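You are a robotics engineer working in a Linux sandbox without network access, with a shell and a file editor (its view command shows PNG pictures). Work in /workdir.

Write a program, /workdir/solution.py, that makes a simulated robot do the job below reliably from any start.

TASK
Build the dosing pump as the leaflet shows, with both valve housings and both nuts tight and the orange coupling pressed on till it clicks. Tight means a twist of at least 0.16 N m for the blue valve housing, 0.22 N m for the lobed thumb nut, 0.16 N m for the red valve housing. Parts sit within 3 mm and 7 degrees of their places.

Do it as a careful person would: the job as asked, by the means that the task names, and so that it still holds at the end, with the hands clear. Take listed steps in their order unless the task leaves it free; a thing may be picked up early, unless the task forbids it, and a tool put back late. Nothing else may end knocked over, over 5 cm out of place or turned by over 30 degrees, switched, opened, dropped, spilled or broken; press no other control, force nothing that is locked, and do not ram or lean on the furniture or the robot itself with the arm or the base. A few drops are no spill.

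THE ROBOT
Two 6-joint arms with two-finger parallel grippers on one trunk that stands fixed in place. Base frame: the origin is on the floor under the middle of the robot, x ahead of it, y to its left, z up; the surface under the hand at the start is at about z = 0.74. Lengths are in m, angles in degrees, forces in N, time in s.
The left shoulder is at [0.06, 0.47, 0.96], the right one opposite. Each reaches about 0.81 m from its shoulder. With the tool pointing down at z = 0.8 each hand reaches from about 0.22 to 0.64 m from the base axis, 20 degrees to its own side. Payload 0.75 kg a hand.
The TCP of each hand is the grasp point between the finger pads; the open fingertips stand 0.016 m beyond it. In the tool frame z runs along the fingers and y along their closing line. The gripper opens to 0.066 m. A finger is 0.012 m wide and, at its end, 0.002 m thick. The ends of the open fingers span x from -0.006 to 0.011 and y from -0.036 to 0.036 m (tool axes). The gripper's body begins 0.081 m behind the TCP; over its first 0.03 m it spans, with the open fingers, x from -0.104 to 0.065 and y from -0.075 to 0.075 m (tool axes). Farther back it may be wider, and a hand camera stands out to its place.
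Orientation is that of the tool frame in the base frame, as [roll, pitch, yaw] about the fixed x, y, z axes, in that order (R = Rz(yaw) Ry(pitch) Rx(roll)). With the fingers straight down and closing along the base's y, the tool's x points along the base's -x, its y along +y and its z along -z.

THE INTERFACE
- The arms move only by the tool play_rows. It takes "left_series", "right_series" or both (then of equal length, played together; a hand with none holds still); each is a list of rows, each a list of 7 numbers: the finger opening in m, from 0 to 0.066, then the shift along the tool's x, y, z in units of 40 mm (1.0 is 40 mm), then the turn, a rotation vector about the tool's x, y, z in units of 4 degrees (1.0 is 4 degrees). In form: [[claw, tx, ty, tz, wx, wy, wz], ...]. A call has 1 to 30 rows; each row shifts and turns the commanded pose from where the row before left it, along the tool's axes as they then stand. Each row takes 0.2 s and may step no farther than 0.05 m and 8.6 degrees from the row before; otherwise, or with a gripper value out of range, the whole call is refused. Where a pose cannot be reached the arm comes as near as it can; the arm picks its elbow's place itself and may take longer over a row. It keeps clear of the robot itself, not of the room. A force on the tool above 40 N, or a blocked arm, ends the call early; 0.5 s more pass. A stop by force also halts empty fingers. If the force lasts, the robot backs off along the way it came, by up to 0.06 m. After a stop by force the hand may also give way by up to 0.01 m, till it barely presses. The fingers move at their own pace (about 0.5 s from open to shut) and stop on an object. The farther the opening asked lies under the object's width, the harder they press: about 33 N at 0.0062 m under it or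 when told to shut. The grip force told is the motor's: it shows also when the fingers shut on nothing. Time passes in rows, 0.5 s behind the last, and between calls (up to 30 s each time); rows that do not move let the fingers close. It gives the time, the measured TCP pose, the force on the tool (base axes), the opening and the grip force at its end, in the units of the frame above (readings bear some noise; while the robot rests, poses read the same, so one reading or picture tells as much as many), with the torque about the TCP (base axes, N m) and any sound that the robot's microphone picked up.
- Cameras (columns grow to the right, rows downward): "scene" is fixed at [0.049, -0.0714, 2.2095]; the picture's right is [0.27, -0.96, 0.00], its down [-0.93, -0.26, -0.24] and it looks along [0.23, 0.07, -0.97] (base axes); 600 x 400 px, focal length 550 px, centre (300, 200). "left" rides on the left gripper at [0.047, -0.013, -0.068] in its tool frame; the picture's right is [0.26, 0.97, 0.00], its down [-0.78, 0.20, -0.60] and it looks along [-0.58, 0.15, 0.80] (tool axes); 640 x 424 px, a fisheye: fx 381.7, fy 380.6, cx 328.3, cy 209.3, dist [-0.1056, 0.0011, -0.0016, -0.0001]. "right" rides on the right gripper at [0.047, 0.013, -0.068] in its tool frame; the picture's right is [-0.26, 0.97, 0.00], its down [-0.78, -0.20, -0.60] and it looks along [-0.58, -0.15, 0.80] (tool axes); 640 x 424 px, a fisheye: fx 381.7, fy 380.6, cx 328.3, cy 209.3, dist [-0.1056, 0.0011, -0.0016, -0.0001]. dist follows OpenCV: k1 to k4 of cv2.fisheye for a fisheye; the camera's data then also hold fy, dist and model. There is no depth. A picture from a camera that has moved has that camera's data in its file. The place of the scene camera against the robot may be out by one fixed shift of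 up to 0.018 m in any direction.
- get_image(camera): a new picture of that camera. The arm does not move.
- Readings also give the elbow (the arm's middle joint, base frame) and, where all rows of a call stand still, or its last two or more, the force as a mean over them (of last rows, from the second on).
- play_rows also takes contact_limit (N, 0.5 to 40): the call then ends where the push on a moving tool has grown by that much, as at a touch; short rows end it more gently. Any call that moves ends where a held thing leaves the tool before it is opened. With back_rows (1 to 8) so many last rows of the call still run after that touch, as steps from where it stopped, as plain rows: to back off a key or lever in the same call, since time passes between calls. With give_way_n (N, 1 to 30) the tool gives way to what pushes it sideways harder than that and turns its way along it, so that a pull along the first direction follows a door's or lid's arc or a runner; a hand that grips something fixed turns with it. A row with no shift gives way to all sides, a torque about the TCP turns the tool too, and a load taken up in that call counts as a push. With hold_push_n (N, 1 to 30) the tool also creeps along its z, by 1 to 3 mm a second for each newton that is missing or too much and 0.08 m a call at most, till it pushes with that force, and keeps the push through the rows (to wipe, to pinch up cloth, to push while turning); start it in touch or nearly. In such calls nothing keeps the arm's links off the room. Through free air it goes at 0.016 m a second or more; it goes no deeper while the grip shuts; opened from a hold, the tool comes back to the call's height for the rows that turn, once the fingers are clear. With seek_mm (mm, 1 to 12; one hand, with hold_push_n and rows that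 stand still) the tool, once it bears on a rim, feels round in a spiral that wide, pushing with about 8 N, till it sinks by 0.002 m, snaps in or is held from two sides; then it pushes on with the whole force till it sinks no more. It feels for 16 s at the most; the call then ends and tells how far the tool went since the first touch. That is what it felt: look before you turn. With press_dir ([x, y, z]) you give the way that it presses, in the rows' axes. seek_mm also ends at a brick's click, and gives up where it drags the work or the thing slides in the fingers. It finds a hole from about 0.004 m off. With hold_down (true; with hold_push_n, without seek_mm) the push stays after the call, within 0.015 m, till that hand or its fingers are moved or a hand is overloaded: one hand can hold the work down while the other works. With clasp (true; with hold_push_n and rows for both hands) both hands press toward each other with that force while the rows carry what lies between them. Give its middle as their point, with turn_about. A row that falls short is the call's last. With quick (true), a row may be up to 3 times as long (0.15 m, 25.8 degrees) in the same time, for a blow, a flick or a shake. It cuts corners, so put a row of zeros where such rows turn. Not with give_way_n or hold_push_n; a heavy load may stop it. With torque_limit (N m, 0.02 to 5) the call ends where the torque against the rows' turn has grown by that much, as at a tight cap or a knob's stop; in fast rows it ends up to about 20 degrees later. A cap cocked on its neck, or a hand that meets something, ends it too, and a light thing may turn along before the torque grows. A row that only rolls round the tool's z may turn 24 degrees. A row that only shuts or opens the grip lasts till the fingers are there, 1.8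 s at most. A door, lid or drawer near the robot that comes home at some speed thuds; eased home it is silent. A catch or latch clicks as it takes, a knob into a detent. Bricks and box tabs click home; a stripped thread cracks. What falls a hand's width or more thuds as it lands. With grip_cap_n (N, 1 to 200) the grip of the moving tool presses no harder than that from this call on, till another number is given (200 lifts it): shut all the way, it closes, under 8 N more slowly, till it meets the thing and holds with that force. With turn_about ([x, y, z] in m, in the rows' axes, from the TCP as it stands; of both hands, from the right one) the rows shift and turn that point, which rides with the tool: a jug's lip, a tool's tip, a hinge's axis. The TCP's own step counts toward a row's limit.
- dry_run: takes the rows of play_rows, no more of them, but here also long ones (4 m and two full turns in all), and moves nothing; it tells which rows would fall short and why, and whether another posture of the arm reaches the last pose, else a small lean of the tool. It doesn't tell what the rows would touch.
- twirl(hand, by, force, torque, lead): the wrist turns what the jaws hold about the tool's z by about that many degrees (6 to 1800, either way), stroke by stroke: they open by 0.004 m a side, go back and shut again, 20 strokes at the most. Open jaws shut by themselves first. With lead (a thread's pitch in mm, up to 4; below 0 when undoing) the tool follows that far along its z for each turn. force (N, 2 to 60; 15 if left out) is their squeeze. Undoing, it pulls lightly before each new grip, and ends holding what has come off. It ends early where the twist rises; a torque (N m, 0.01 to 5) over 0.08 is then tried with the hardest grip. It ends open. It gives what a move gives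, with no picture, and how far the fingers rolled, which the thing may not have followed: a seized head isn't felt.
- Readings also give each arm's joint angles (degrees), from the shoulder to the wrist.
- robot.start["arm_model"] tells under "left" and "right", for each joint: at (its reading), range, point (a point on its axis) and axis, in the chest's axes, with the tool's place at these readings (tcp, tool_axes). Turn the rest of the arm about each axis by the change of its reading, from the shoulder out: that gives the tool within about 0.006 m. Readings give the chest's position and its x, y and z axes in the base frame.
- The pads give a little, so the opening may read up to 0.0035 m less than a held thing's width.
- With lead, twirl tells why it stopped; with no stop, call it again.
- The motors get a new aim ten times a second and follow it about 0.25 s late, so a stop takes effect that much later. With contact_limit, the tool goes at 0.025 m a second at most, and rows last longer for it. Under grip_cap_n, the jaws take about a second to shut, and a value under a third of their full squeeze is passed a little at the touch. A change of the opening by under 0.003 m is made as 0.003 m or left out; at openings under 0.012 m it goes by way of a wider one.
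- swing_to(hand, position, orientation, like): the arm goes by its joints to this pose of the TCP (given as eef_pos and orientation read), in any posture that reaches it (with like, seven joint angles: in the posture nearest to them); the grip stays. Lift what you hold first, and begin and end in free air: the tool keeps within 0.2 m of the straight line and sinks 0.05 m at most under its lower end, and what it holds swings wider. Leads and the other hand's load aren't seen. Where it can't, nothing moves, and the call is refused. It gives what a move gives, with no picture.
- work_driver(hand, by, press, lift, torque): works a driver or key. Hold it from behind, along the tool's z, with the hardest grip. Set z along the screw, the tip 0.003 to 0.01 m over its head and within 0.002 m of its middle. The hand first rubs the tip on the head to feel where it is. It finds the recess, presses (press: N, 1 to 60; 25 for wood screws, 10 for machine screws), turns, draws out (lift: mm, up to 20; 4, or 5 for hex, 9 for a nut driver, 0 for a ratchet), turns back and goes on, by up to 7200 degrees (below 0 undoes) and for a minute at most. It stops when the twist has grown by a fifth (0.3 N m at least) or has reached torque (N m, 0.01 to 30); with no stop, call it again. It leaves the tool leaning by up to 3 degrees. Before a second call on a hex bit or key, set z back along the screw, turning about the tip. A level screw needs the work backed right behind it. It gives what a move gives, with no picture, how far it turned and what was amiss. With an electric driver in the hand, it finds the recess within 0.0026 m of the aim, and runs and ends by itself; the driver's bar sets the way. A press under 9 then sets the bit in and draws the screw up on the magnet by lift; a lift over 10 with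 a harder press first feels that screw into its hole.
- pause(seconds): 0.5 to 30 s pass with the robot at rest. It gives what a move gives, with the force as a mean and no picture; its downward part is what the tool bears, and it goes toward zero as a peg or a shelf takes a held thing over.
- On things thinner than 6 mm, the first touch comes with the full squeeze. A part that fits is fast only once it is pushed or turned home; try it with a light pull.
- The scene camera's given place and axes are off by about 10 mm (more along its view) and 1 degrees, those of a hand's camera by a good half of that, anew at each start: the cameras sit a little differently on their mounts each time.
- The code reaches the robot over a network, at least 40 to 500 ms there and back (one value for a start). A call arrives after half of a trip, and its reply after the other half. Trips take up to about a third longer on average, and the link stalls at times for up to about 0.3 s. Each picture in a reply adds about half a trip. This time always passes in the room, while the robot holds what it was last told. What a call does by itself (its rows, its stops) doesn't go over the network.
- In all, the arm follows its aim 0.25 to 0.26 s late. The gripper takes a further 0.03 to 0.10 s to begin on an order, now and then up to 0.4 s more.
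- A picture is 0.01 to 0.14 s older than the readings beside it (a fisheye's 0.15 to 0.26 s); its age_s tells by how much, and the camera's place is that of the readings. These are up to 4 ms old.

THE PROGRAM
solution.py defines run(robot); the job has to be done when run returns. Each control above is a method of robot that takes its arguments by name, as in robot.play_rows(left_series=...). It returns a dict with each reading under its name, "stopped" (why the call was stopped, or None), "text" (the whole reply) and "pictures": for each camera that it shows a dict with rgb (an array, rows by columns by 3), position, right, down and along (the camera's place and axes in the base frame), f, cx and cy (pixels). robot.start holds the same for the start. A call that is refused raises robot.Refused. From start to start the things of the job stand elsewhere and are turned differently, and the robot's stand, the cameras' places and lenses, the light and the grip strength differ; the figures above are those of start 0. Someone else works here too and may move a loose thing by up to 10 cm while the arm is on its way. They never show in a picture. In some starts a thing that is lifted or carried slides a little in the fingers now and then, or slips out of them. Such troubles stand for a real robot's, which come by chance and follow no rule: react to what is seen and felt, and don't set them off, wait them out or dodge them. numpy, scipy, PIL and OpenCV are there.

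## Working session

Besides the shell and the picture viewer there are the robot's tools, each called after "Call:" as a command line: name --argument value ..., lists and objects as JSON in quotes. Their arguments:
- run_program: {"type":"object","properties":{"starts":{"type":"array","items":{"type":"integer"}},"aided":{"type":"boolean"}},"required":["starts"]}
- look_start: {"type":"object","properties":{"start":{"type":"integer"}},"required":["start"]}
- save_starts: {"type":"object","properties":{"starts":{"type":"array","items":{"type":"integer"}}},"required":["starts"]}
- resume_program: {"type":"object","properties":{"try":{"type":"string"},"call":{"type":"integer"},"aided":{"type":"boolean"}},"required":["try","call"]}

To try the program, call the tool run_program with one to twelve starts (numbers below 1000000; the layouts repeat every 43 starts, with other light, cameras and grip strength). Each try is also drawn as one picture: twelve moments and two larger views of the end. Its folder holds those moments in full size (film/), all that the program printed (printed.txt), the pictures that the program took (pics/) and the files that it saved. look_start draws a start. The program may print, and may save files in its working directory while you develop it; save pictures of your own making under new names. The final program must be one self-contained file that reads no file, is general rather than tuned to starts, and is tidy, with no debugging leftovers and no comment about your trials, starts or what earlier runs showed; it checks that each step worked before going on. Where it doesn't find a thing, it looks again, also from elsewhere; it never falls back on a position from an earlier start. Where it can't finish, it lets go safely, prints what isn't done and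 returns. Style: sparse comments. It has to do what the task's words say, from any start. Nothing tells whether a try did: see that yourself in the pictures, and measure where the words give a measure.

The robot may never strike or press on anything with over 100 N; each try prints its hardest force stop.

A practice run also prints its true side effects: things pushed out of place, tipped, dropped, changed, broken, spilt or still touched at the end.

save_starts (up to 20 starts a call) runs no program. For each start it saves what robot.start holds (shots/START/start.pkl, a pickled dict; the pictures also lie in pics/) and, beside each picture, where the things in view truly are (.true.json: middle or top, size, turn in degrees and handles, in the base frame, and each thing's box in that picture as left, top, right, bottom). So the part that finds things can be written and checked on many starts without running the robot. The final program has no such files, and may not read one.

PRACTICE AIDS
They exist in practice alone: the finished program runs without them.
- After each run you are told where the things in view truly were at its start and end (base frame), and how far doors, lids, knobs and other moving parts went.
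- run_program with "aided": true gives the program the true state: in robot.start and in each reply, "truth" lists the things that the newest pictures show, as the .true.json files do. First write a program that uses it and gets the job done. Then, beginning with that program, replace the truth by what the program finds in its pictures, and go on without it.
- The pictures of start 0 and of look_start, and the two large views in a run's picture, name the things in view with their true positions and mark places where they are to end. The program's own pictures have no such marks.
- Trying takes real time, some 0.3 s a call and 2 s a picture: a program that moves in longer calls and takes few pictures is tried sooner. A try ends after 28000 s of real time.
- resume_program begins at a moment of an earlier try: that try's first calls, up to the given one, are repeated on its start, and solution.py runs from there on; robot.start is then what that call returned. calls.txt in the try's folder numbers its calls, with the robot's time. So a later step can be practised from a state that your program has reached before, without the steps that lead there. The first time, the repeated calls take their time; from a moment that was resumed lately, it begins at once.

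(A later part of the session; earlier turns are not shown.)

```bash
cd /workdir; cat src/h_job.py
```

```text
# ---------------------------------------------------------------- the job

def note(*a): pass  #D
def snap(*a): pass  #D
def stage(*a): pass  #D
# In the leaflet's order. kind: its places along the base, and the height of its foot where it is let go,
# where the close fit begins, and where it clears all that is below.
PORTS, RODS = (PORT_Y, -PORT_Y), (ROD_Y, -ROD_Y)
STEPS = {'seat': (PORTS, 33, PORT_TOP, PORT_TOP), 'ball': (PORTS, 51, 49.5, 54), 'cage': (PORTS, 49.3, 53.5, 65),
         'blue': ((PORT_Y,), 35, PORT_TOP, 73), 'red': ((-PORT_Y,), 35, PORT_TOP, 73),
         'seal': ((0,), 41.5, 37.5, BOSS_TOP), 'barrel': ((0,), 36, BOSS_TOP, BOSS_TOP),
         'piston': ((0,), BOSS_TOP, 110, 110), 'gland': ((0,), 102.5, 173, 173), 'yoke': ((0,), 118, ROD_TOP, 173),
         'spacer': (RODS, 128, ROD_TOP, ROD_TOP), 'nut': (RODS, 146.3, ROD_TOP, ROD_TOP),
         'sleeve': ((0,), 136.5, 173, 173), 'coupling': ((0,), 166, 173, 173)}
# Where the things end that fall, are screwed or are pressed into place from there.
RESTS = {'ball': 47.5, 'seal': 28, 'blue': 29, 'red': 29, 'nut': 139.3, 'coupling': 161}
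# How far above its place a thing may be let go, where that is more than the errors of measuring.
SLACK = {'piston': 10, 'yoke': 6, 'spacer': 6, 'sleeve': 6}
# The aims of the tries at a close fit, toward the shoulder and across: a push drifts away from the shoulder.
ASIDES = np.array([(0.7, 0), (0.7, 0), (2.1, 0), (1.1, 1.4), (1.1, -1.4), (-0.8, 0.9), (-0.8, -0.9)])
KINDS, FASTENED = list(STEPS), SCREWED + ('coupling',)
PITCH = {'blue': 2.0, 'red': 2.0, 'nut': 1.25}
# Twists as the motors read them, with room for their friction.
NEAR_TIGHT, TIGHT = 0.22, {'blue': 0.44, 'red': 0.44, 'nut': 0.5}
# The first nut stops this short of its spacer, or it would tip the yoke.
FIRST_NUT = 1750 * DEG


def grips(arm, body):
    width = GRIPS[body.kind][0]
    return arm.opening > max(width - 8, 0.4 * width)


def has_slid(arm):
    """Whether the held thing sits too differently from how it was taken, or no longer shows as it did."""
    slid = gap(*(T @ frame(GRIPS[arm.held.kind][1] * UP) for T in (arm.first_grasp, arm.grasp)))
    return length(slid[:3]) > 7 or length(slid[3:]) > 9 * DEG or (arm.seen < 0.3 and arm.held.kind in SLACK)


def laden(arm, opening):
    """Points on the hand and on what it holds."""
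    return np.vstack([hand_points(opening)] + ([apply(arm.grasp, arm.held.shape.corners)] if arm.held else []))


def turn_since(arm, azimuth):
    return (azimuth - arm.azimuth + 0.5) % (2 * np.pi) - 0.5


class Bench:
    """What stands where, and the looking that keeps this up to date."""

    def __init__(self, robot):
        self.arms = [Arm(robot, name) for name in ('left', 'right')]
        self.loose, self.fitted, self.base = [], [], None
        self.ground = np.full(CELLS, TABLE, np.float32)
        self.origin, self.missed, self.strays, self.taken, self.unsure = None, [], [], [], False

    @property
    def bodies(self):
        return self.loose + self.fitted + [self.base] * (self.base is not None)

    def around(self, *without):
        return [b for b in self.bodies if b not in without]

    def room(self, *without):
        return Room(self.ground, self.around(*without))

    def spot(self, y, z):
        return self.base.pose @ frame((0, y, z))

    def look(self, arm):
        """A picture; things whose places show bare in it are noted as strays."""
        view = arm.look()
        self.last_view = view  #D
        for body in self.loose:
            if body is not arm.held and body not in self.strays and Patch(view, body).gone:
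                note('  STRAY', body.kind, body.middle.round()); snap('stray', view, self.bodies)
                self.strays.append(body)
        return view

    def go(self, arm, T, opening=0):
        """Travels to the tool pose T through free air, with the other arm out of the way, and opens the fingers there."""
        for other in self.arms:
            if other is not arm and abs(other.joints - other.home()).max() > 5 * DEG:
                self.travel(other, other.true_at(other.home()))
        arm.asked = min(arm.asked, opening or OPEN)
        self.travel(arm, T)
        if opening > arm.asked:
            arm.grip(opening)

    def travel(self, arm, T):
        path = self.room(arm.held).route(arm, T, laden(arm, arm.opening))
        if not arm.drive([q - 0.3 * DEG * SHOULDER for q in path], rest=1):
            raise Trouble('the arm was stopped on its way')

    def survey(self):
        """Calibrates both arms and finds the parts, looking again from elsewhere while some are missing."""
        views = []
        for arm in self.arms:
            arm.drive([arm.home()])
        for variant in range(3):
            for arm in self.arms:
                for T in arm.survey_poses(variant):
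                    arm.drive([arm.solve(T)], rest=3)
                    views.append(arm.look())
                arm.drive([arm.home()])
            found = calibrate(self.arms, views)
            note('survey', len(found), [(b.kind, round(b.score, 2)) for b in found if b.score < 0.5])
            if len(found) == sum(count for count, _ in STOCK.values()):
                break
        self.ground = clutter(bare_mat(views), found)
        self.loose = [b for b in found if b.kind != 'base']
        self.base = next((b for b in found if b.kind == 'base'), None)
        if self.base is None:
            raise Trouble('the base is not to be seen')
        self.origin = self.base.pose
        for body in self.loose:
            if is_lying(body.pose):
                other_way = lying(body.kind, apply(body.pose, 25 * UP), heading(-body.pose[:, 2]))
                ways = Body(body.kind, body.pose), Body(body.kind, other_way)
                body.pose = max(ways, key=lambda way: refine(views, way, self.around(body)) - mat_at_barb(views, way)).pose
            refine(views, body, self.around(body))

    def confirm(self, view, body, span):
        """Fits a thing on the bench to one close picture; tells how well they agree."""
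        turns = {'nut': np.arange(-36, 36, 9), 'yoke': np.arange(-6, 7, 2)}.get(body.kind, [0])
        turns = np.arange(-12, 13, 4) if is_lying(body.pose) else np.array(turns)
        doubt = np.array([4, 4, 1.5, 1e-4, 1e-4, 0.2 if len(turns) > 1 else 1e-4])
        support, _, pose = match(view, body, self.bodies, doubt, span, turns * DEG)
        # The steeper the view, the more the bench's height says about the distance.
        ray = unit(body.middle - view.eye)
        body.pose = shifted(pose, ray * ray[2] * (body.pose[2, 3] - pose[2, 3]) / (ray[2] ** 2 + 0.25))
        return support

    def lose(self, body):
        self.missed.append(body)
        self.loose = [b for b in self.loose if b is not body]
        self.strays += [body] * (body not in self.strays)

    def lookouts(self, near):
        """Arms and poses to search from: first about a point, then all over the bench."""
        arms = sorted(self.arms, key=lambda arm: length(near - arm.shoulder))
        for turn in (0, 60, -60):
            for arm, tilt in product(arms, (0, 15, 30)):
                axes = pointing(heading(near - arm.shoulder) + turn * DEG, tilt * DEG)
                T = frame(np.r_[near[:2], 955] + (70 + 3 * tilt) * unit(axes[:, 0] * [1, 1, 0]), axes)
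                if arm.solve(T) is not None:
                    yield arm, T
                    break
        for variant, arm in product(range(2), arms):
            for T in arm.survey_poses(variant):
                yield arm, T

    def watch(self, body, top):
        """Brings an empty hand over a thing that reaches up to top; tells the arm, if one gets there."""
        room, points, options = self.room(), hand_points(OPEN), []
        for arm, azimuth, tilt in product(self.arms, AZIMUTHS, TILTS):
            axes = pointing(azimuth, tilt)
            T = frame(body.middle - axes[:, 2] * (top + 45 - body.middle[2]) / np.cos(tilt), axes)
            options.append((pose_cost(arm, T, room, points, 20) + (tilt / (25 * DEG)) ** 2, arm, T))
        for cost, arm, T in sorted(options, key=front)[:5]:
            if cost < np.inf and not any(arm.held for arm in self.arms):
                with suppress(Trouble):
                    self.go(arm, T, OPEN)
                    return arm

    def close_views(self, body, known):
        """Up to three pictures of a thing on the bench from close by."""
        arm = self.watch(body, TABLE + max(body.shape.height, 2 * body.shape.radius))
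        views = list(self.glances(arm, arm.look(), body, known)) if arm else []
        for view in views:
            view.cover([b for b in known if length(b.middle - view.eye) < length(body.middle - view.eye)])
        return views

    def look_for(self, kind, near, known):
        """Searches for a thing that is not where it was thought to be."""
        views = []
        for arm, T in self.lookouts(near):
            try:
                self.go(arm, T, 0 if arm.held else OPEN)
            except Trouble:
                continue
            views.append(arm.look())
            views[-1].cover(known)
            snap('for', views[-1], known)
            for body in search(views, [kind], known, self.ground):
                fooled = sum(b.kind == kind and not apart(b, body) for b in self.missed) > 1
                note('  found', kind, len(views), body.middle.round(), 'score %.2f' % body.score, fooled)
                if not fooled and (len(views) > 1 or body.score > 0.6):
                    refine(views, body, known)
                    if kind not in LEANS or way_up(self.close_views(body, known) or views, body, known) > 0.3:
                        return body
                    self.missed += [body, body]
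        raise Trouble(f'no {NAMES[kind]} is to be seen')

    def move_base(self, pose):
        for body in self.fitted:
            body.pose = pose @ inv(self.base.pose) @ body.pose
        self.base.pose = pose

    def pump(self):
        """The base and the parts that stand firmly on it as one thing, and all the other things."""
        firm = [b for b in self.fitted if b.kind not in ('ball', 'seal', 'nut', 'coupling')]
        level = standing(self.base.pose[:3, 3], heading(self.base.pose[:, 0]))
        return Body('base', level, joined(self.base, firm)), self.around(self.base, *firm)

    def locate(self, view):
        """Follows the base, which may slide; tells by how many edge points it shows, or 0 if that is in doubt."""
        doubt = np.array([3, 3, 0.8, 0.002, 0.002, 0.02])
        support, count, pose = match(view, *self.pump(), doubt, 11, np.arange(-3, 4) * 1.3 * DEG)
        note('  base support %.2f n %d' % (support, count), gap(self.base.pose, pose)[:3].round(1), 'z %.1f yaw %.1f' % (pose[2, 3] - TABLE, heading(pose[:, 0]) / DEG))
        if support < 0.42 + 12 / (count + 1):
            return 0
        self.move_base(pose)
        return count

    def glances(self, arm, view, body, others):
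        """This picture, then two from poses near by at which the most of the thing should show."""
        yield view
        opening, options, used = 0 if arm.held else OPEN, [], [view.tool]
        room, points = self.room(arm.held), laden(arm, opening or arm.opening)
        P = apply(body.pose, body.shape.outline(apply(inv(body.pose), view.eye), 3)[0])
        for x, y, z, turn in product((-45, 0, 45), (-90, -45, 0, 45, 90), (15, 60), (-30, 0, 30)):
            T = shifted(swung(view.tool, view.tool[:3, 3], turn * DEG), rot_z(arm.azimuth) @ [x, y, z])
            if arm.solve(T) is not None and room.clearance(T, points) >= 12:
                screens = [Body(b.kind, T @ arm.grasp) if b is arm.held else b for b in others]
                options.append((view.moved(T).shows(P, screens).sum() / (150 + length(np.array([x, y, z, turn]))), T))
        for _, T in sorted(options, key=front, reverse=True)[:20]:
            if len(used) < 3 and all(length(gap(T, other)[:3]) > 40 for other in used):
                with suppress(Trouble):
                    self.go(arm, T, opening)
                    used.append(T)
                    yield self.look(arm)

    def find_base(self, arm, view):
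        """Makes sure of the base, from aside where it is hidden; tells whether this view was enough."""
        counts = []
        for seen in self.glances(arm, view, *self.pump()):
            counts.append(self.locate(seen))
            snap('base', seen, self.bodies)
            if counts[-1] > 110:
                break
        if not any(counts):
            self.strays.append(self.base)
            raise Trouble('the base is not where it was')
        return len(counts) == 1

    def find_strays(self):
        self.taken, self.strays = [], [b for b in self.strays if b not in self.fitted]
        self.loose = [b for b in self.loose if b not in self.strays]
        while self.strays:
            stray = self.strays.pop()
            if stray is self.base:
                pose = self.look_for('base', stray.middle, self.loose).pose
                self.origin = pose @ frame(R=rot_z(np.pi * (pose[:2, 0] @ stray.pose[:2, 0] < 0)))
                self.move_base(self.origin)
            else:
                with suppress(Trouble):
                    self.loose.append(self.look_for(stray.kind, stray.middle, self.bodies))
        # A ball inside the seal is reckoned to lie at its wall, where a finger would push it.
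        for seal, ball in product(self.loose, repeat=2):
            off = (ball.middle - seal.middle) * [1, 1, 0]
            if (seal.kind, ball.kind) == ('seal', 'ball') and length(off) < 12:
                ball.pose = standing(seal.middle + 12 * unit(off))

    def gauge(self, view, body):
        """How far above its place a fitted thing shows, and how well its edges agree there."""
        if body.kind == 'ball':
            probes = Body('ball', body.pose), Body('bore', body.pose)
            ball, bore = (fit([view], b, spread(0.5, 0.05), (), (4, 2.5))[0].support(b.pose) for b in probes)
            note('  gauge ball %.2f bore %.2f' % (ball, bore))
            return 0, ball * (bore < min(0.76, ball + 0.22))
        found = []
        for rise in (0, 2, -2, 4, 6, 8, 11, 14, 17, 20):
            probe = Body(body.kind, shifted(body.pose, rise * UP))
            doubt = np.array([0.5, 0.5, 1.5, 0.002, 0.002, 0.1])
            sight = fit([view], probe, doubt, self.around(body), (6, 4, 2.5))[0]
            found.append((sight.support(probe.pose) - 0.004 * rise, probe.pose))
        support, pose = max(found, key=lambda f: f[0])
        note('  gauge', body.kind, 'support %.2f' % support, gap(body.pose, pose)[:3].round(1), 'z %.1f' % (pose[2, 3] - self.base.pose[2, 3]), 'own %.2f' % Patch(view, body).own)
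        return pose[2, 3] - body.pose[2, 3], support


class Job(Bench):
    def __init__(self, robot):
        super().__init__(robot)
        self.todo = {kind: list(step[0]) for kind, step in STEPS.items()}

    # Taking and carrying
< truncated lines 290-580 >
...asp))
        for aside in ASIDES[:7 if kind in SCREWED else 1 if kind == 'cage' else 5] * (entry >= home):
            view, before = self.check_hold(arm), self.base.pose
            if not self.find_base(arm, view) or length(gap(before, self.base.pose)[:2]) > 8:
                self.go(arm, aim(top) @ inv(arm.grasp))
                self.check_hold(arm)
            if has_slid(arm):
                raise Trouble(f'the {NAMES[kind]} has slid in the fingers')
            for z in sorted({clear, entry}, reverse=True):
                if z < top:
                    arm.approach(aim(z + 2 + short * (z < home), aside) @ inv(arm.grasp), arm.grasp[:3, 3], 0.8)
                    note('  at', where(self, arm, self.base.pose @ place))
            if not grips(arm, arm.held):
                raise Trouble(f'the {NAMES[kind]} is not in the fingers')
            if entry >= home and not self.lower(arm, aim(home + short, aside), entry - home - short):
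                arm.rise(max(entry + 12 - self.level(arm), 12))
                top = self.level(arm) + 4
            elif kind not in SCREWED or self.start_thread(arm, aim(home)):
                return
            else:
                top = clear + 16
                arm.rise(top - self.level(arm))
                self.go(arm, aim(top) @ inv(arm.grasp))
        raise Trouble(f'the {NAMES[kind]} does not go in')

    def level(self, arm):
        return (arm.pose @ arm.grasp)[2, 3] - self.base.pose[2, 3]

    def lower(self, arm, goal, depth):
        """Pushes lightly down and feels for the way in at a rim; tells whether the thing is in far enough to be let go."""
        def off():
            return gap(goal, arm.pose @ arm.grasp)

        def upright():
            self.check_hold(arm)
            snap('in', self.last_view, self.bodies)
            return length(off()[3:5]) < 10 * DEG and (arm.seen > 0.4 or kind not in SLACK)

        kind = arm.held.kind
        # Feeling round would tip a nut, or the seat under a cage; a cage drops into place by itself.
        seeks, slack = {'nut': (0, 3), 'cage': (0, 5)}.get(kind, (2, SLACK.get(kind, np.clip(depth / 3, 1.6, 2.5))))
        while True:
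            before = off()[2]
            arm.press(3, rows=int(np.clip(before / 3 + 4, 4, 16)))
            note('  press', where(self, arm, goal))
            stuck = off()[2] > max(slack, before - 3)
            if stuck and not seeks:
                return off()[2] < depth - 10 and upright()
            if stuck:
                arm.press(4, seek_mm=3)
                note('  seek', where(self, arm, goal))
                seeks, slack = seeks - 1, max(slack, min(0.75 * depth, 2.8))
            if length(off()[:2]) > (3.3 if kind == 'nut' else 4.5 if off()[2] > depth - 4 else 8):
                return off()[2] < depth - 10 and upright()
            if (stuck or off()[2] <= slack) and not upright():
                return False
            if off()[2] <= slack:
                return True

    def stroke(self, arm, body, angle, near):
        """Turns the gripped thing on, in small steps once it is near tight; tells the greatest twist."""
        first, start, twist, tight = arm.pose, arm.azimuth, 0.0, TIGHT[body.kind]
        if not near:
            options = dict(hold_push_n=3, press_dir=arm.down().tolist()) if body.turned < 400 * DEG else {}
            done = arm.swing(body.middle, -angle, rest=2, torque_limit=0.25, **options)
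            twist = arm.moment[2] if done else max(arm.moment[2], 0.25)
            note('  stroke %.0f' % (turn_since(arm, start) / DEG), arm.force, arm.moment, '%.1f' % arm.opening)
        if near or twist > NEAR_TIGHT:
            arm.grip(0, grip_cap_n=200)
            twist, slack = 0.0, 0
            while twist < tight and turn_since(arm, start) < angle - 3 * DEG and slack < 8:
                if not arm.swing(body.middle, -5 * DEG, first, rest=2):
                    break
                twist, slack = max(twist, arm.moment[2]), (slack + 1) * (arm.moment[2] < 0.15)
                note('  tighten %.1f' % (turn_since(arm, start) / DEG), arm.force, arm.moment, '%.1f' % arm.opening, (gap(swung(first, body.middle, -turn_since(arm, start)), arm.pose) / [1, 1, 1, DEG, DEG, DEG]).round(1))
            twist *= slack < 8
        body.turned += turn_since(arm, start)
        height = max(STEPS[body.kind][1] - PITCH[body.kind] * body.turned / (2 * np.pi), RESTS[body.kind])
        body.pose = frame(np.r_[body.pose[:2, 3], self.base.pose[2, 3] + height], body.pose[:3, :3])
        return twist

    def get_over(self, body):
        """Brings a hand over a thing that is to be turned; tells the stroke and the azimuth at which the hand is."""
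        for arm, tilt, start, angle in strokes(self.arms, body, self.room(body))[:5]:
            for azimuth in start - np.arange(0, angle - 10 * DEG, 10 * DEG):
                with suppress(Trouble):
                    above = shifted(grasp_pose(body, azimuth, tilt), hover(body.kind, body.pose) * UP)
                    self.go(arm, above, GRIPS[body.kind][0] + 9)
                    return arm, tilt, start, angle, azimuth
        raise Trouble(f'no way to get at the {NAMES[body.kind]}')

    def screw(self, body, most=np.inf, near=False):
        """Turns a thing that sits on its thread until it is tight, or has had the most turn that it is to get."""
        squeeze, rise = GRIPS[body.kind][2], hover(body.kind, body.pose)
        arm, tilt, start, angle, azimuth = self.get_over(body)
        note('  strokes', arm.name, tilt / DEG, start / DEG, angle / DEG)
        body.tight, limit = False, min(most, body.turned + 3200 * DEG)
        for _ in range(150):
            if body.turned > limit - 20 * DEG:
                break
            view = self.look(arm)
            snap('tw', view, self.bodies)
            if not self.locate(view) or abs(turn_since(arm, azimuth)) > 20 * DEG:
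                note('  ANEW')
                arm.rise(rise)
                self.find_base(arm, self.look(arm))
                arm, tilt, start, angle, azimuth = self.get_over(body)
            goal = grasp_pose(body, azimuth, tilt)
            for _ in range(3):
                arm.approach(goal, pad(body.kind), 1.4)
                if length(gap(arm.pose, goal)[:3]) < 5:
                    arm.grip(0, grip_cap_n=squeeze)
                    break
                arm.relax()
                arm.rise(10)
            if arm.asked > 0 or not grips(arm, body):
                self.let_go(arm, body)
                arm.rise(rise)
                self.inspect(arm, body)
                raise Trouble(f'the fingers did not get round the {NAMES[body.kind]}')
            twist = self.stroke(arm, body, min(angle + azimuth - start, limit - body.turned), near)
            self.let_go(arm, body)
            near, body.tight, azimuth = twist > NEAR_TIGHT, twist >= TIGHT[body.kind], start
            if body.tight:
                break
            arm.swing(body.middle, turn_since(arm, start))
        note('  tight', body.tight, 'after %.0f' % (body.turned / DEG))
        arm.rise(rise)
        self.inspect(arm, body)
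        if not body.tight and limit < most:
            raise Trouble(f'the {NAMES[body.kind]} does not get tight')

    def fasten(self, kind):
        """Clicks the coupling on, or tightens; the nuts in turn, until neither gives any more."""
        bodies = [b for b in self.fitted if b.kind == kind]
        if kind == 'coupling':
            return self.click(bodies[0])
        if kind == 'nut' and bodies[0].turned < FIRST_NUT - 30 * DEG and not bodies[0].tight:
            self.screw(bodies[0], FIRST_NUT)
        for k in range(6 * (not self.todo[kind])):
            body = bodies[-1 - k % len(bodies)]
            before = body.turned
            self.screw(body, near=body.tight)
            if len(bodies) == 1 or (k > 0 and body.turned - before < 90 * DEG):
                return

    def click(self, body):
        """Presses ever harder; as the robot stops at 40 N, later tries add the last newtons in one short shove."""
        arm, way = best_press(self.arms, body, self.room(body))
        note('  click', arm.name, np.array(way) / DEG)
        for gentle, speed in ((37, 12), (28, 12), (28, 18), (24, 24)):
            self.go(arm, shifted(press_pose(body, *way), 18 * UP))
            self.locate(self.look(arm))
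            arm.grip(0, grip_cap_n=200)
            arm.approach(shifted(press_pose(body, *way), 1.5 * UP), TIP, 0.8)
            start = apply(arm.pose, TIP)
            for force in [f for f in (5, 8, 12, 16, 20, 24, 28, 31, 34, 37) if f <= gentle] + [50, 60]:
                done = arm.bear(force, TIP, speed)
                note('  click', force, (apply(arm.pose, TIP) - start).round(1), arm.force, (arm.lag / DEG))
                body.tight = any(sound in arm.reply['text'] for sound in ('snap', 'click'))
                if body.tight or not done or length(apply(arm.pose, TIP) - start) > 11:
                    break
            arm.command([arm.joints])
            arm.rise(20)
            arm.grip(OPEN)
            if body.tight:
                body.pose = self.spot(0, RESTS['coupling'])
            self.inspect(arm, body)
            if body.tight:
                return
        raise Trouble('the coupling does not click')

    def inspect(self, arm, body):
        """Makes sure that a thing is in its place, from aside too if the first look leaves doubt."""
        high = []
        for view in self.glances(arm, self.look(arm), body, self.around(body)):
            self.locate(view)
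            (rise, support), own = self.gauge(view, body), Patch(view, body).own
            snap('done', view, self.bodies)
            if rise > 3.5 and body.kind not in FASTENED + ('seal',):
                high += [rise] * bool(support > 0.45 and own > 0.2)
            elif own > (0.15 if body.kind == 'seal' or support > 0.4 else 1 if STOCK[body.kind][1] in ('pale', 'clear') else 0.5):
                return
        self.fitted.remove(body)
        self.todo[body.kind].append(self.place_of(body))
        if high:
            self.loose.append(Body(body.kind, shifted(body.pose, np.median(high) * UP)))
        else:
            self.lose(body)
            self.unsure = True
        raise Trouble(f'the {NAMES[body.kind]} is not in its place')

    def place_of(self, body):
        return min(STEPS[body.kind][0], key=lambda y: length(self.spot(y, 0)[:3, 3] - body.middle))

    def review(self):
        """Makes sure of the uppermost thing at each place on the base, as a mishap may have knocked it off."""
        for body in {self.place_of(body): body for body in self.fitted}.values():
            if body.kind not in FASTENED and all(length((b.middle - body.middle)[:2]) > 25 for b in self.loose):
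                if arm := self.watch(body, body.pose[2, 3] + body.shape.height):
                    self.inspect(arm, body)
        self.unsure = False

    def start_thread(self, arm, goal):
        """Gives the held thing its first turn and tells whether it has caught; a nut is tried with a light pull."""
        body = arm.held
        body.pose, body.turned = goal, 0.0
        self.stroke(arm, body, first_stroke(arm, body, self.room(body)), False)
        note('  started', where(self, arm, goal))
        level = self.level(arm)
        if body.kind == 'nut':
            arm.press(-3, rows=12)
            note('  tug', where(self, arm, goal))
        return self.level(arm) < level + 4

    def install(self, kind):
        move, y = self.fetch(kind)
        arm, body = move.arm, move.arm.held
        goal, short = self.goal(arm, move.site)
        place = inv(self.base.pose) @ goal
        note('  short', short)
        try:
            self.insert(arm, place, short)
        except Trouble:
            # A thing that slips out of the fingers right over its place may fall into it.
            arm.grip(0, rows=4)
            if grips(arm, body) or length(gap(self.base.pose @ place, arm.pose @ arm.grasp)[:2]) > 30:
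                raise
            note('  FELL over its place')
        body.pose = self.spot(y, RESTS[kind]) if kind in ('ball', 'seal') else self.base.pose @ place
        self.loose.remove(body)
        self.fitted.append(body)
        self.todo[kind].remove(y)
        self.let_go(arm, body)
        arm.rise(hover(kind, body.pose))
        self.inspect(arm, body)

    def recover(self):
        """Frees the hands after a step has failed; what they still hold goes back on the bench."""
        for arm in self.arms:
            if "robot's body" in arm.reply['text']:
                arm.rows([arm.read, shifted(arm.read, [12, 0, 30])])
            body = arm.held
            if body:
                self.unsure = True
                arm.grip(0, rows=4)
                body.pose = arm.pose @ arm.grasp
                if grips(arm, body):
                    self.put_back(arm)
                else:
                    arm.held = None
                    self.lose(body)
            if arm.asked == 0:
                arm.relax()
                arm.grip(arm.opening + 9)
                arm.rise(30)

    def unfinished(self, kind):
        return bool(self.todo[kind]) or (kind in FASTENED and not all(b.tight for b in self.fitted if b.kind == kind))

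    def progress(self):
        return sum(1 + body.turned // (2 * np.pi) for body in self.fitted)

    def build(self):
        failures = best = 0
        while kind := next(filter(self.unfinished, KINDS), None):
            try:
                self.recover()
                if self.unsure:
                    self.review()
                self.find_strays()
                if self.todo[kind]:
                    self.clear_ahead(kind)
                    self.install(kind)
                if kind in FASTENED:
                    self.fasten(kind)
                if not self.unfinished(kind):
                    print(f'Done: {NAMES[kind]}.')
                    stage(self, kind)
            except Trouble as trouble:
                print(f'Trouble: {trouble}.')
                note('TROUBLE', trouble)
                failures, best = 1 + failures * (self.progress() <= best), max(best, self.progress())
                if failures > 6 or 'to be seen' in str(trouble):
                    raise

    def withdraw(self):
        for _ in range(3):
            try:
                self.recover()
            except Trouble as trouble:
                print(f'While clearing up: {trouble}.')
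        for arm in self.arms:
            try:
                self.travel(arm, arm.true_at(arm.home()))
            except Trouble:
                arm.rise(80)


def run(robot):
    job = Job(robot)
    try:
        job.survey()
        stage(job, 'survey')
        job.build()
        print('The pump is built.')
    except Trouble as trouble:
        print(f'Stopped: {trouble}. Not done:', ', '.join(NAMES[kind] for kind in STEPS if job.unfinished(kind)))
    finally:
        job.withdraw()
```

```bash
cd /workdir; sed -n 285,585p src/h_job.py
```

```text
    def __init__(self, robot):
        super().__init__(robot)
        self.todo = {kind: list(step[0]) for kind, step in STEPS.items()}

    # Taking and carrying

    def get_round(self, body, move, opening):
        """Brings the open fingers round a thing on the bench."""
        arm = move.arm
        for tries_left in (2, 1, 0):
            self.go(arm, shifted(plain(body) @ move.grip, hover(body.kind, body.pose) * UP), opening)
            view, was = self.look(arm), body.pose
            support, score = self.confirm(view, body, 7 if body.kind == 'piston' else 12), Patch(view, body).score
            settled = length(gap(was, body.pose)[:2]) < 6
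            note('  look', body.kind, 'support %.2f' % support, 'patch %.2f' % score, gap(was, body.pose)[:2].round(1), 'tilt %.0f' % (arm.tilt / DEG), (arm.joints / DEG).round())
            if support < np.interp(score, (0, 0.2, 0.6), (0.5, 0.36, 0.25)) or not (settled or tries_left):
                snap('gone', view, self.bodies)
                self.lose(body)
                raise Trouble(f'the {NAMES[body.kind]} is no longer there')
            if settled:
                break
        goal = plain(body) @ move.grip
        body.tried.append((arm, goal[:3, :3]))
        arm.approach(goal, move.pad)
        if length(gap(arm.pose, goal)[:3]) > 5:
            raise Trouble(f'the fingers did not get round the {NAMES[body.kind]}')

    def pick(self, body, move):
        arm = move.arm
        self.get_round(body, move, opening_for(body.kind))
        arm.grip(0, grip_cap_n=GRIPS[body.kind][2])
        view = self.look(arm)
        was = body.pose  #D
        self.confirm(view, body, 3)
        arm.traced = Traced(view, body, self.around(body))
        arm.hold(body, view.tool)
        arm.first_grasp = arm.grasp
        note('  shut %.1f' % arm.opening, arm.reply[arm.name + '_gripper_force'], gap(was, body.pose)[:2].round(1), apply(arm.grasp, [0, 0, GRIPS[body.kind][1]]).round(1))
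        snap('shut', view, self.bodies)
        arm.rise(25)
        self.check_hold(arm)

    def check_hold(self, arm):
        """Finds how the held thing sits in the fingers now."""
        view, body = self.look(arm), arm.held
        if not grips(arm, body):
            snap('lost', view, self.bodies)
            raise Trouble(f'the {NAMES[body.kind]} is not in the fingers')
        hinge = frame(apply(view.tool, pad(body.kind)), rot_z(arm.azimuth) @ rot([np.arcsin(view.tool[2, 1]), 0, 0]))
        most = body.shape.height - GRIPS[body.kind][1] + 4
        arm.seen, body.pose = track(view, Body(body.kind, body.pose, arm.traced), self.around(body), hinge, most)
        d = gap(arm.grasp, inv(view.tool) @ body.pose)  #D
        note('  hold %.1f' % arm.opening, 'n', len(arm.traced.P), 'support %.2f' % arm.seen, d[:3].round(1), (d[3:] / DEG).round(1), 'est lean %.1f foot' % (lean(body.pose) / DEG), body.pose[:3, 3].round(1))
        if length(d[:3]) > 1.5 or arm.seen < 0.5: snap('slid', view, self.bodies)  #D
        arm.hold(body, view.tool)
        return view

    def let_go(self, arm, body):
        arm.held = None
        arm.relax()
        arm.grip(GRIPS[body.kind][0] + 9)

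    def goal(self, arm, site):
        """The thing's pose at the site that suits the hand's grip on it, and how far short of it the fingers get."""
        for short in (0, 1.5, 3, 4.5, 6):
            cost, spin = site.best(arm, shifted(inv(arm.grasp), short * site.pose[2, :3]))
            if cost < np.inf:
                return site.pose @ frame(R=rot_z(spin)), short
        raise Trouble(f'the {NAMES[arm.held.kind]} sits badly in the fingers')

    def set_down(self, arm, site):
        """Stands the held thing on the bench; the third place that stops it short is taken as it is."""
        body, (goal, _), last = arm.held, self.goal(arm, site), len(self.taken) > 1
        self.go(arm, shifted(goal, 25 * UP) @ inv(arm.grasp))
        view, there = self.check_hold(arm), Body(body.kind, goal)
        P = np.vstack([at_height(ring(r) + there.middle[:2], TABLE) for r in np.arange(6, body.shape.radius + 14, 4)])
        bare = view.pick(view.colour['mat'], view.project(P[view.shows(P, self.bodies)]))
        note('  bare %.2f of %d' % (bare.mean() if len(bare) else -1, len(bare)))
        if last or (~bare).sum() < 0.2 * len(bare) + 8:
            arm.approach(shifted(goal, UP) @ inv(arm.grasp), arm.grasp[:3, 3], 2.5)
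            arm.press(1, rows=3)
        note('  touch', where(self, arm, goal))
        off = gap(goal, arm.pose @ arm.grasp)[:3]
        if off[2] > 6 and not last:
            snap('taken', view, self.bodies)
            self.taken.append(there)
            arm.rise(25)
            raise Trouble(f'the place for the {NAMES[body.kind]} is not free')
        body.pose = shifted(goal, off * [1, 1, 0])
        self.let_go(arm, body)
        arm.rise(hover(body.kind, body.pose))
        if off[2] > 6:
            self.lose(body)
            raise Trouble(f'the {NAMES[body.kind]} does not stand')

    def put_back(self, arm):
        body = arm.held
        room = Room(self.ground, self.around(body) + self.taken)
        for site in sum(open_sites(room, body, body.middle, [arm.side]), []):
            if site.best(arm, shifted(inv(arm.grasp), 4 * site.pose[2, :3]))[0] < 30:
                return self.set_down(arm, site)
        raise Trouble(f'no room to put the {NAMES[body.kind]} down')

    def grip_on(self, arms, handles, *without):
        """The grip that suits these places of a handle, once loose things are out of the hand's way."""
        for _ in range(4):
            sites = [self.start(handle, self.room(*without)) for handle in handles]
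            if not any(self.unblock(site, without, lambda site: site.ease(arms)) for site in sites):
                break
        move = Move(arms, sites[0], sites[-1])
        if move.cost == np.inf:
            raise Trouble('no grip to drag with')
        return move

    def haul(self, arm, handle, shift):
        """Drags the handle that the fingers stand round, and lets go; tells how far it went."""
        arm.grip(0, grip_cap_n=GRIPS[handle.kind][2])
        start = arm.pose
        if grips(arm, handle):
            arm.tow(shift)
        moved = gap(start, arm.pose)[:3] * [1, 1, 0]
        note('DRAG', handle.kind, shift.round(), arm.name, arm.opening, gap(start, arm.pose)[:3].round(1), arm.force)
        self.let_go(arm, handle)
        arm.rise(30)
        return moved

    def haulers(self, shift):
        """The arms that can drag the heavy base this way; their first joints are too weak to take it sideways."""
        site = self.start(Body('boss', self.spot(0, DECK)), self.room(*self.loose))
        return [arm for arm in self.arms
                if abs(cross(self.base.middle - arm.shoulder, unit(shift))[2]) < 330 and site.ease([arm]) < np.inf]

    def drag_base(self, shift):
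        boss = Body('boss', self.spot(0, DECK))
        move = self.grip_on(self.haulers(shift), [boss])
        arm = move.arm
        for _ in range(2):
            self.go(arm, shifted(self.spot(0, DECK) @ move.grip, 30 * UP), GRIPS['boss'][0] + 16)
            if self.find_base(arm, self.look(arm)):
                break
        arm.approach(self.spot(0, DECK) @ move.grip, move.pad)
        self.move_base(shifted(self.base.pose, self.haul(arm, boss, shift + 4 * UP)))
        self.find_base(arm, self.look(arm))

    def drag_yoke(self, yoke, shift):
        """Drags the yoke by the web between its hole and one of its ends, half the way if no grip suits the whole."""
        def ends(y, part):
            return [Body('web', shifted(yoke.pose @ frame((0, y, 0)), t * shift)) for t in (0, part)]

        def costs(way):
            rooms = self.room(yoke), self.room(*self.loose)
            return [Move(self.arms, *(self.start(web, room) for web in ends(*way))).cost - 16 * way[1] for room in rooms]

        webs = ends(*min(product((WEB_Y, -WEB_Y), (1, 0.5)), key=costs))
        move = self.grip_on(self.arms, webs, yoke)
        move.grip = inv(yoke.pose) @ webs[0].pose @ move.grip
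        self.get_round(yoke, move, OPEN)
        yoke.pose, yoke.tried = shifted(yoke.pose, self.haul(move.arm, webs[0], webs[1].middle - webs[0].middle)), []

    # Choosing what to take, and making room

    def foreseen(self, kind):
        """The parts on the base as they will be when the things of this kind have been fitted."""
        return [Body(k, self.spot(y, STEPS[k][1])) for k in KINDS[:KINDS.index(kind) + 1] for y in self.todo[k]]

    def site(self, kind, y, room):
        _, home, _, clear = STEPS[kind]
        return Site(kind, self.spot(y, home), room, clear - home)

    def start(self, body, room):
        return Site(body.kind, plain(body), room, shunned=body.tried)

    def ease(self, body, others):
        return self.start(body, Room(self.ground, others)).ease(self.arms)

    def ease_at(self, body, kind):
        """How hard the thing will be to get at during the step for this kind."""
        waiting = [b for b in self.loose if b is not body and KINDS.index(b.kind) >= KINDS.index(kind)]
        return self.ease(body, waiting + self.around(*self.loose) + self.foreseen(kind))

    def relay(self, body, move):
        note('RELAY', body.kind, move.arm.name, 'cost %.1f' % move.cost, 'at', body.middle.round(), 'to', move.site.pose[:3, 3].round(), 'lean %.0f' % (lean(move.site.pose) / DEG))
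        self.pick(body, move)
        self.set_down(move.arm, move.site)
        body.tried = []

    def stow(self, body, *shunned):
        """Moves a thing to an open place, neither before the base nor by the shunned; tells whether there was a way."""
        goal = self.site(body.kind, STEPS[body.kind][0][0], self.room(*self.loose, *self.fitted))
        kept_free = [Body('base', self.origin @ frame((-x, 0, 0))) for x in (0, 60, 120)]
        room = Room(self.ground, self.bodies + self.foreseen(body.kind) + kept_free + list(shunned))
        move = first_move(self.arms, body, self.start(body, self.room(body)), goal, room, False)
        if move:
            self.relay(body, move)
        return move is not None

    def unblock(self, site, without, measure=None, spared=()):
        """Moves the loose thing that is most in the hand's way at a site, or one that blocks that; tells whether it did."""
        def cost(*gone):
            there = site.among(self.room(*without, *gone))
            return measure(there) if measure else there.ease(self.arms)

        now, spared = cost(), (*without, *spared)
        if now < 13 or not (least := cost(*self.loose)) < now - 4:
            return False
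        near = sorted((b for b in self.loose if b not in spared), key=lambda b: length(b.middle - site.pose[:3, 3]))[:6]
        effects = {b: (cost(b), -cost(*(other for other in self.loose if other is not b))) for b in near}
        culprits = [b for b in sorted(near, key=effects.get) if effects[b][0] < now - 1 or -effects[b][1] > least + 1][:3]
        return (any(self.stow(b) for b in culprits)
                or any(self.unblock(self.start(b, self.room(b)), [b], spared=spared) for b in culprits))

    def drags(self, dragged, body):
        """Shifts of the base or the yoke to let the hand get at a thing, with their costs, ways and what is in those."""
        firm = Room(self.ground, [b for b in (self.base, body) if b is not dragged])
        for size, angle in product((20, 35, 50, 65), np.arange(90, 450 if dragged is body else 271, 22.5) * DEG):
            shift = size * rot_z(angle)[:, 0]
            way = [Body(dragged.kind, shifted(dragged.pose, t * shift)) for t in (0.5, 1)]
            if firm.meets(way) or (dragged is self.base and not self.haulers(shift)):
                continue
            if dragged is body:
                ease = max(self.ease(there, self.around(*self.loose)) for there in way)
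                way += [Body('web', there.pose @ frame((0, y, 0))) for there in way for y in (WEB_Y, -WEB_Y)]
            else:
                ease = self.ease(body, way[1:] + self.fitted)
            swept = Room(np.zeros_like(self.ground), way)
            blockers = [b for b in self.loose if b is not body and swept.meets([b])]
            yield ease + size / 20 + 3 * len(blockers), shift, way, blockers

    def make_way(self, body):
        """Moves a neighbour that keeps the hand from a thing, or else drags the bare base or the yoke aside."""
        if self.ease(body, self.around(*self.loose)) < np.inf:
            return self.unblock(self.start(body, self.room(body)), [body])
        for dragged in [self.base] * bool(self.todo['seal']) + [body] * (body.kind == 'yoke'):
            cost, shift, way, blockers = min(self.drags(dragged, body), key=front, default=(np.inf, None, None, None))
            if cost < np.inf and all(self.stow(b, *way) for b in blockers):
                if dragged is body:
                    self.drag_yoke(body, shift)
                else:
                    self.drag_base(shift)
                    self.stow(body)
                return True
        return False

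    def clear_ahead(self, kind):
        """Moves the parts to open places that would be hard to get at once the pump has grown by this step."""
        for body in list(self.loose):
            for _ in range(3):
                if self.ease_at(body, body.kind) < 13:
                    break
                now = self.ease(body, self.around(body))
                if any(self.ease_at(body, k) < now - 1 for k in KINDS[KINDS.index(kind):KINDS.index(body.kind) + 1]):
                    break
                if self.stow(body) or now < np.inf or not self.make_way(body):
                    break
        back = gap(self.base.pose, self.origin)[:3] * [1, 1, 0]
        if length(back) > 36 and self.todo['seal'] and self.haulers(back):
            self.drag_base(back - 25 * unit(back))

    def fetch(self, kind):
        """Picks up a thing of this kind, handing it across the bench if need be; tells the move and its place."""
        places = self.todo[kind]
        for _ in range(8):
            if not any(b.kind == kind for b in self.loose):
                self.loose.append(self.look_for(kind, self.base.middle, self.bodies))
            stock = [b for b in self.loose if b.kind == kind]
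            starts, sites = [self.start(b, self.room(b)) for b in stock], [self.site(kind, y, self.room(*stock)) for y in places]
            cost = np.array([[min(Move(self.arms, start, site).cost, 25) for site in sites] for start in starts])
            i, j = min(zip(*linear_sum_assignment(cost)), key=lambda pair: cost[pair])
            body = stock[i]
            if cost[i, j] > 14 and self.unblock(sites[j], [body]):
                continue
            move = first_move(self.arms, body, starts[i], sites[j], self.room(body))
            if move is None:
                if not (self.make_way(body) or self.unblock(sites[j], [body], lambda site: site.scarcity(self.arms))):
                    break
            elif move.site is sites[j]:
                note('MOVE', kind, move.arm.name, 'cost %.1f' % move.cost, 'at', body.middle.round(), 'to', move.site.pose[:3, 3].round())
                self.pick(body, move)
                return move, places[j]
            else:
                self.relay(body, move)
        raise Trouble(f'no way to bring the {NAMES[kind]} to its place')

    # Fitting

    def insert(self, arm, place, short):
        """Lowers the held thing into its place on the base, and starts its thread if it has one."""
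        kind = arm.held.kind
        _, home, entry, clear = STEPS[kind]

        def aim(z, aside=(0, 0)):
            T = self.base.pose @ place
            return shifted(T, rot_z(heading(arm.shoulder - T[:3, 3])) @ np.r_[aside, z - home])

        top = clear + 16
        self.go(arm, aim(top) @ inv(arm.grasp))
        for aside in ASIDES[:7 if kind in SCREWED else 1 if kind == 'cage' else 5] * (entry >= home):
            view, before = self.check_hold(arm), self.base.pose
            if not self.find_base(arm, view) or length(gap(before, self.base.pose)[:2]) > 8:
                self.go(arm, aim(top) @ inv(arm.grasp))
                self.check_hold(arm)
```

```bash
cd /workdir; cat src/g_plan.py
```

```text
# ---------------------------------------------------------------- planning

SCREWED = ('blue', 'red', 'nut')
TILTS = np.arange(7) * 7.2 * DEG
AZIMUTHS = np.arange(-180, 180, 12) * DEG
SEAL_WALL, TIP = 19.9, np.array([4.5, 0, 16])
# kind: width where it is gripped, height of the pads above its foot, squeeze in N
GRIPS = {'seat': (24.4, 13.5, 25), 'ball': (16, 9, 12), 'cage': (24.2, 15, 16), 'blue': (41.5, 33, 25),
         'red': (41.5, 33, 25), 'seal': (5.3, 4, 15), 'barrel': (43, 58, 18), 'piston': (11.7, 102, 30),
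         'gland': (23.6, 25, 25), 'yoke': (42.4, 5, 30), 'spacer': (20.2, 5.5, 40), 'nut': (33.6, 18, 40),
         'sleeve': (22, 12, 30), 'coupling': (22, 11, 33), 'boss': (33.4, 8.5, 33), 'web': (53, 5, 30)}


def plain(body):
    """The thing's pose, less the turn of a nut's lobes."""
    return frame(body.pose[:3, 3]) if body.kind == 'nut' and lean(body.pose) < 0.5 else body.pose


def pad(kind, pitch=0.0):
    """The middle of the grip in the tool's axes; for what is screwed it lies on the wrist's axis."""
    if kind == 'seal':
        return np.array([7.0 * (pitch >= 0), 0, 14])
    if abs(pitch) > 45 * DEG and kind in SCREWED:
        return np.array([4.0, 0, 10])
    return np.array([0.5 if kind in SCREWED else 4.0 if pitch >= 0 else 1.5, 0, 12])


def gripping(kind, pitch, aside=0.0):
    """The tool's pose in a thing's own axes, with the fingers pitched against its axis."""
    axes, middle = pointing(np.pi / 2 * (kind == 'yoke'), pitch), pad(kind, pitch)
    below, height = (middle - PAD_CORNERS) @ axes[2], GRIPS[kind][1]
    if kind == 'piston' and abs(pitch) > 55 * DEG:
        height = 65
    elif abs(pitch) > 90 * DEG:
        height = min(height, SHAPES[kind].height - 2 + below.min())
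    height = max(height, (9.5 if kind == 'seat' else 2) + below.max())
    return frame(np.array([0, aside, height]) - axes @ middle, axes)


def grasp_pose(body, azimuth, tilt):
    return frame(body.pose[:3, 3], rot_z(azimuth)) @ gripping(body.kind, tilt)


def grips_of(kind):
    """The pitches and offsets with which a thing may be gripped."""
    pitches = np.r_[np.arange(-25, 25) * 7.2, 46.8, 54] * DEG
    return list(product(pitches, (SEAL_WALL, -SEAL_WALL) if kind == 'seal' else (0,)))


def hover(kind, pose):
    """How far above the grasp the fingertips are well clear of the thing."""
    shape, height = SHAPES[kind], max(GRIPS[kind][1], 6)
    return 26 + (shape.radius if is_lying(pose) else shape.height - height if pose[2, 2] > 0 else height)


def opening_for(kind):
    return min(GRIPS[kind][0] + (14 if kind == 'seal' else 20), OPEN)


def pose_cost(arm, T, room, points, rise):
    """How awkward it is to come down onto T from so far above."""
    if T[2, 2] > -0.35 or abs(T[2, 1]) > 0.45:
        return np.inf
    low = arm.solve(T)
    high = None if low is None else arm.solve(shifted(T, rise * UP))
    if high is None or apply(T, points)[:, 2].min() < TABLE + 1.5:
        return np.inf
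    kept = room.clearance(T, points)
    if kept < 3 or fouls_stand(arm, low):
        return np.inf
    both = np.array([low, high]) / DEG
    tight = (np.maximum(45 - both[:, 2].min(), 0) / 12) ** 2 + (np.maximum(28 - both[:, 4].min(), 0) / 9) ** 2
    tight += (np.maximum(both[:, 4].max() - 108, 0) / 9) ** 2 + (np.maximum(abs(both[0, 5]) - 130, 0) / 25) ** 2
    return 22 / kept + tight + (abs(both[:, 3]).max() / 55) ** 2 + abs(both[0, 5]) / 250


class Site:
    """A pose in which a thing is taken or set down; lift is how far above it the way is clear of all."""

    def __init__(self, kind, pose, room, lift=None, shunned=()):
        self.kind, self.pose, self.room, self.shunned, self.on_base = kind, pose, room, shunned, lift is not None
        self.rise = lift + 22 if self.on_base else hover(kind, pose)
        self.points = hand_points(GRIPS[kind][0] + 8 if self.on_base else opening_for(kind))
        self.tables = {}

    def among(self, room):
        site = copy(self)
        site.room, site.tables = room, {}
        return site

    def best(self, arm, grip):
        """The cost and the best way round, for a tool that lies at grip in the thing's axes."""
        spins = (0, np.pi) if self.kind in ('yoke', 'web') else AZIMUTHS
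        tools = [self.pose @ frame(R=rot_z(spin)) @ grip for spin in spins]
        costs = np.array([pose_cost(arm, T, self.room, self.points, self.rise) for T in tools])
        for other, axes in self.shunned:
            costs += [3 * (other is arm and length(rotvec(T[:3, :3] @ axes.T)) < 0.6) for T in tools]
        if self.on_base and self.kind in SCREWED:
            ahead = np.array([np.roll(costs, k) for k in range(12)])
            costs = ahead[:5].max(0) + 0.25 * (np.maximum.accumulate(ahead) > 12).sum(0)
        T = tools[costs.argmin()]
        slant = ((np.pi - lean(T)) / (40 * DEG)) ** 2 + (T[2, 1] / 0.3) ** 2 + (max(T[2, 0], 0) / 0.4) ** 2
        return costs.min() + slant, spins[costs.argmin()]

    def table(self, arm):
        """The cost and the best way round for each grip."""
        if arm not in self.tables:
            self.tables[arm] = np.array([self.best(arm, gripping(self.kind, *grip)) for grip in grips_of(self.kind)])
        return self.tables[arm]

    def ease(self, arms):
        """The cost of the best grip, or of the first that is good enough."""
        least = np.inf
        for grip, arm in product(sorted(grips_of(self.kind), key=lambda grip: abs(grip[0] - 0.2)), arms):
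            least = min(least, self.best(arm, gripping(self.kind, *grip))[0])
            if least < 9:
                break
        return least

    def scarcity(self, arms):
        """A cost that is the higher, the fewer grips will do."""
        return 60 / (sum((self.table(arm)[:, 0] < 20).sum() for arm in arms) + 0.5)


class Move:
    """The best arm and grip to bring a thing from one site to another."""

    def __init__(self, arms, start, site):
        costs = np.array([start.table(arm)[:, 0] + (1.5 if site.on_base else 1) * site.table(arm)[:, 0] for arm in arms])
        a, k = np.unravel_index(costs.argmin(), costs.shape)
        self.cost, self.arm, self.site = costs[a, k], arms[a], site
        pitch, aside = grips_of(site.kind)[k]
        self.grip = frame(R=rot_z(start.table(self.arm)[k, 1])) @ gripping(site.kind, pitch, aside)
        self.pad = pad(site.kind, pitch)


def free_spots(room, body, toward, sides):
    """Open places on the bench that suit the arms on these sides and the way on toward a point."""
    space = cv2.distanceTransform(np.uint8(room.maps[0] == TABLE), cv2.DIST_L2, 5) * CELL - body.shape.radius
    P = np.mgrid[230:640:8, -420:421:8].reshape(2, -1).T.astype(float)
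    P = P[space[cell(P)] > 16]
    cost = 60 / np.minimum(space[cell(P)], 60) + length(P - toward[:2]) / 400
    for side in sides:
        cost += (np.maximum(length(P - [60, np.copysign(470, side)]) - 470, 0) / 70) ** 2
    spots = []
    for p in P[np.argsort(cost)]:
        if all(length(p - other) > 60 for other in spots):
            spots.append(p)
            yield p


def open_sites(room, body, toward, sides):
    """Groups of sites on the bench: the best to stand the thing at, some to lay it at, and more to stand it at."""
    spots = list(islice(free_spots(room, body, toward, sides), 17))
    yaws = np.arange(0, 180, 45 if body.kind == 'yoke' else 180) * DEG
    best, more = ([Site(body.kind, standing(p, yaw), room) for p in group for yaw in yaws] for group in (spots[:5], spots[5:]))
    laid = [Site(body.kind, lying(body.kind, p, yaw * DEG), room) for p in spots[:3] for yaw in range(0, 360, 45)]
    return best, laid * bool(lean(body.pose) > 0.5), more


def first_move(arms, body, start, goal, room, direct=True):
    """The first of the moves that bring a thing to the goal, by way of open places in the room if need be."""
    best = Move(arms, start, goal)
    if direct and best.cost < 14:
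        return best
    options, onward = [best] * direct, {goal: 0}
    for sites in open_sites(room, body, goal.pose[:3, 3], (body.middle[1], goal.pose[1, 3])):
        for site in sites + sites:
            onward[site] = min(Move(arms, site, to).cost * (1 if to is goal else 0.5) + cost + 5
                               for to, cost in onward.items() if to is not site)
        for site in sites:
            options.append(Move(arms, start, site))
            options[-1].cost = options[-1].cost / 2 + min(onward[site], np.inf if direct else 60)
        if min((move.cost for move in options), default=np.inf) < (27 if lean(body.pose) > 0.5 else np.inf):
            break
    return min((move for move in options if move.cost < np.inf), key=lambda move: move.cost, default=None)


def turnable(arm, body, tilt, room, azimuths):
    """The elbow's bend at each azimuth of the hand on a thing, or 0 where the hand cannot work."""
    points, bends = hand_points(GRIPS[body.kind][0] + 9), []
    for T in (grasp_pose(body, azimuth, tilt) for azimuth in azimuths):
        q = arm.solve(T)
        bends.append(q[2] if pose_cost(arm, T, room, points, 20) < 12 and q[1] < 63 * DEG and q[2] > 32 * DEG else 0)
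    return np.array(bends)


def first_stroke(arm, body, room):
    """How far the hand can turn the thing on from the grip it has."""
    free = turnable(arm, body, arm.tilt, room, arm.azimuth - np.arange(5, 200, 5) * DEG) > 0
    return max(np.cumprod(free).sum(), 8) * 5 * DEG


def strokes(arms, body, room):
    """The arms, tilts, first azimuths and angles with which the thing can be turned in one grip, best first."""
    found = []
    for arm in arms:
        around = heading(body.middle - arm.shoulder) + np.arange(120, -121, -5) * DEG
        for tilt in TILTS:
            bends = turnable(arm, body, tilt, room, around)
            runs, count = ndimage.label(bends)
            for run in (np.flatnonzero(runs == k + 1) for k in range(count)):
                steps, stretched = run[-1] + 1 - run, np.maximum(50 * DEG - bends[run], 0)
                worth = np.minimum(steps, 30 + steps / 4) / (1 + (tilt / (22 * DEG)) ** 2) / (1 + (stretched / (8 * DEG)) ** 2)
                first = around[run[worth.argmax()]]
                found.append((worth.max(), arm, tilt, first, first - around[run[-1]]))
    return [f[1:] for f in sorted(found, key=front, reverse=True) if f[4] > 15 * DEG]


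def press_pose(body, azimuth, tilt):
    """The shut fingertips on the thing's top."""
    axes = pointing(azimuth, tilt)
    return frame(apply(body.pose, body.shape.height * UP) - axes @ TIP, axes)


def best_press(arms, body, room):
    points = hand_points(0)
    cost, arm, way = min(((pose_cost(arm, press_pose(body, *way), room, points, 20) + (way[1] / (8 * DEG)) ** 2, arm, way)
                          for arm in arms for way in product(AZIMUTHS, TILTS[:5])), key=lambda c: c[0])
    if cost == np.inf:
        raise Trouble(f'no way to press on the {NAMES[body.kind]}')
    return arm, way
```

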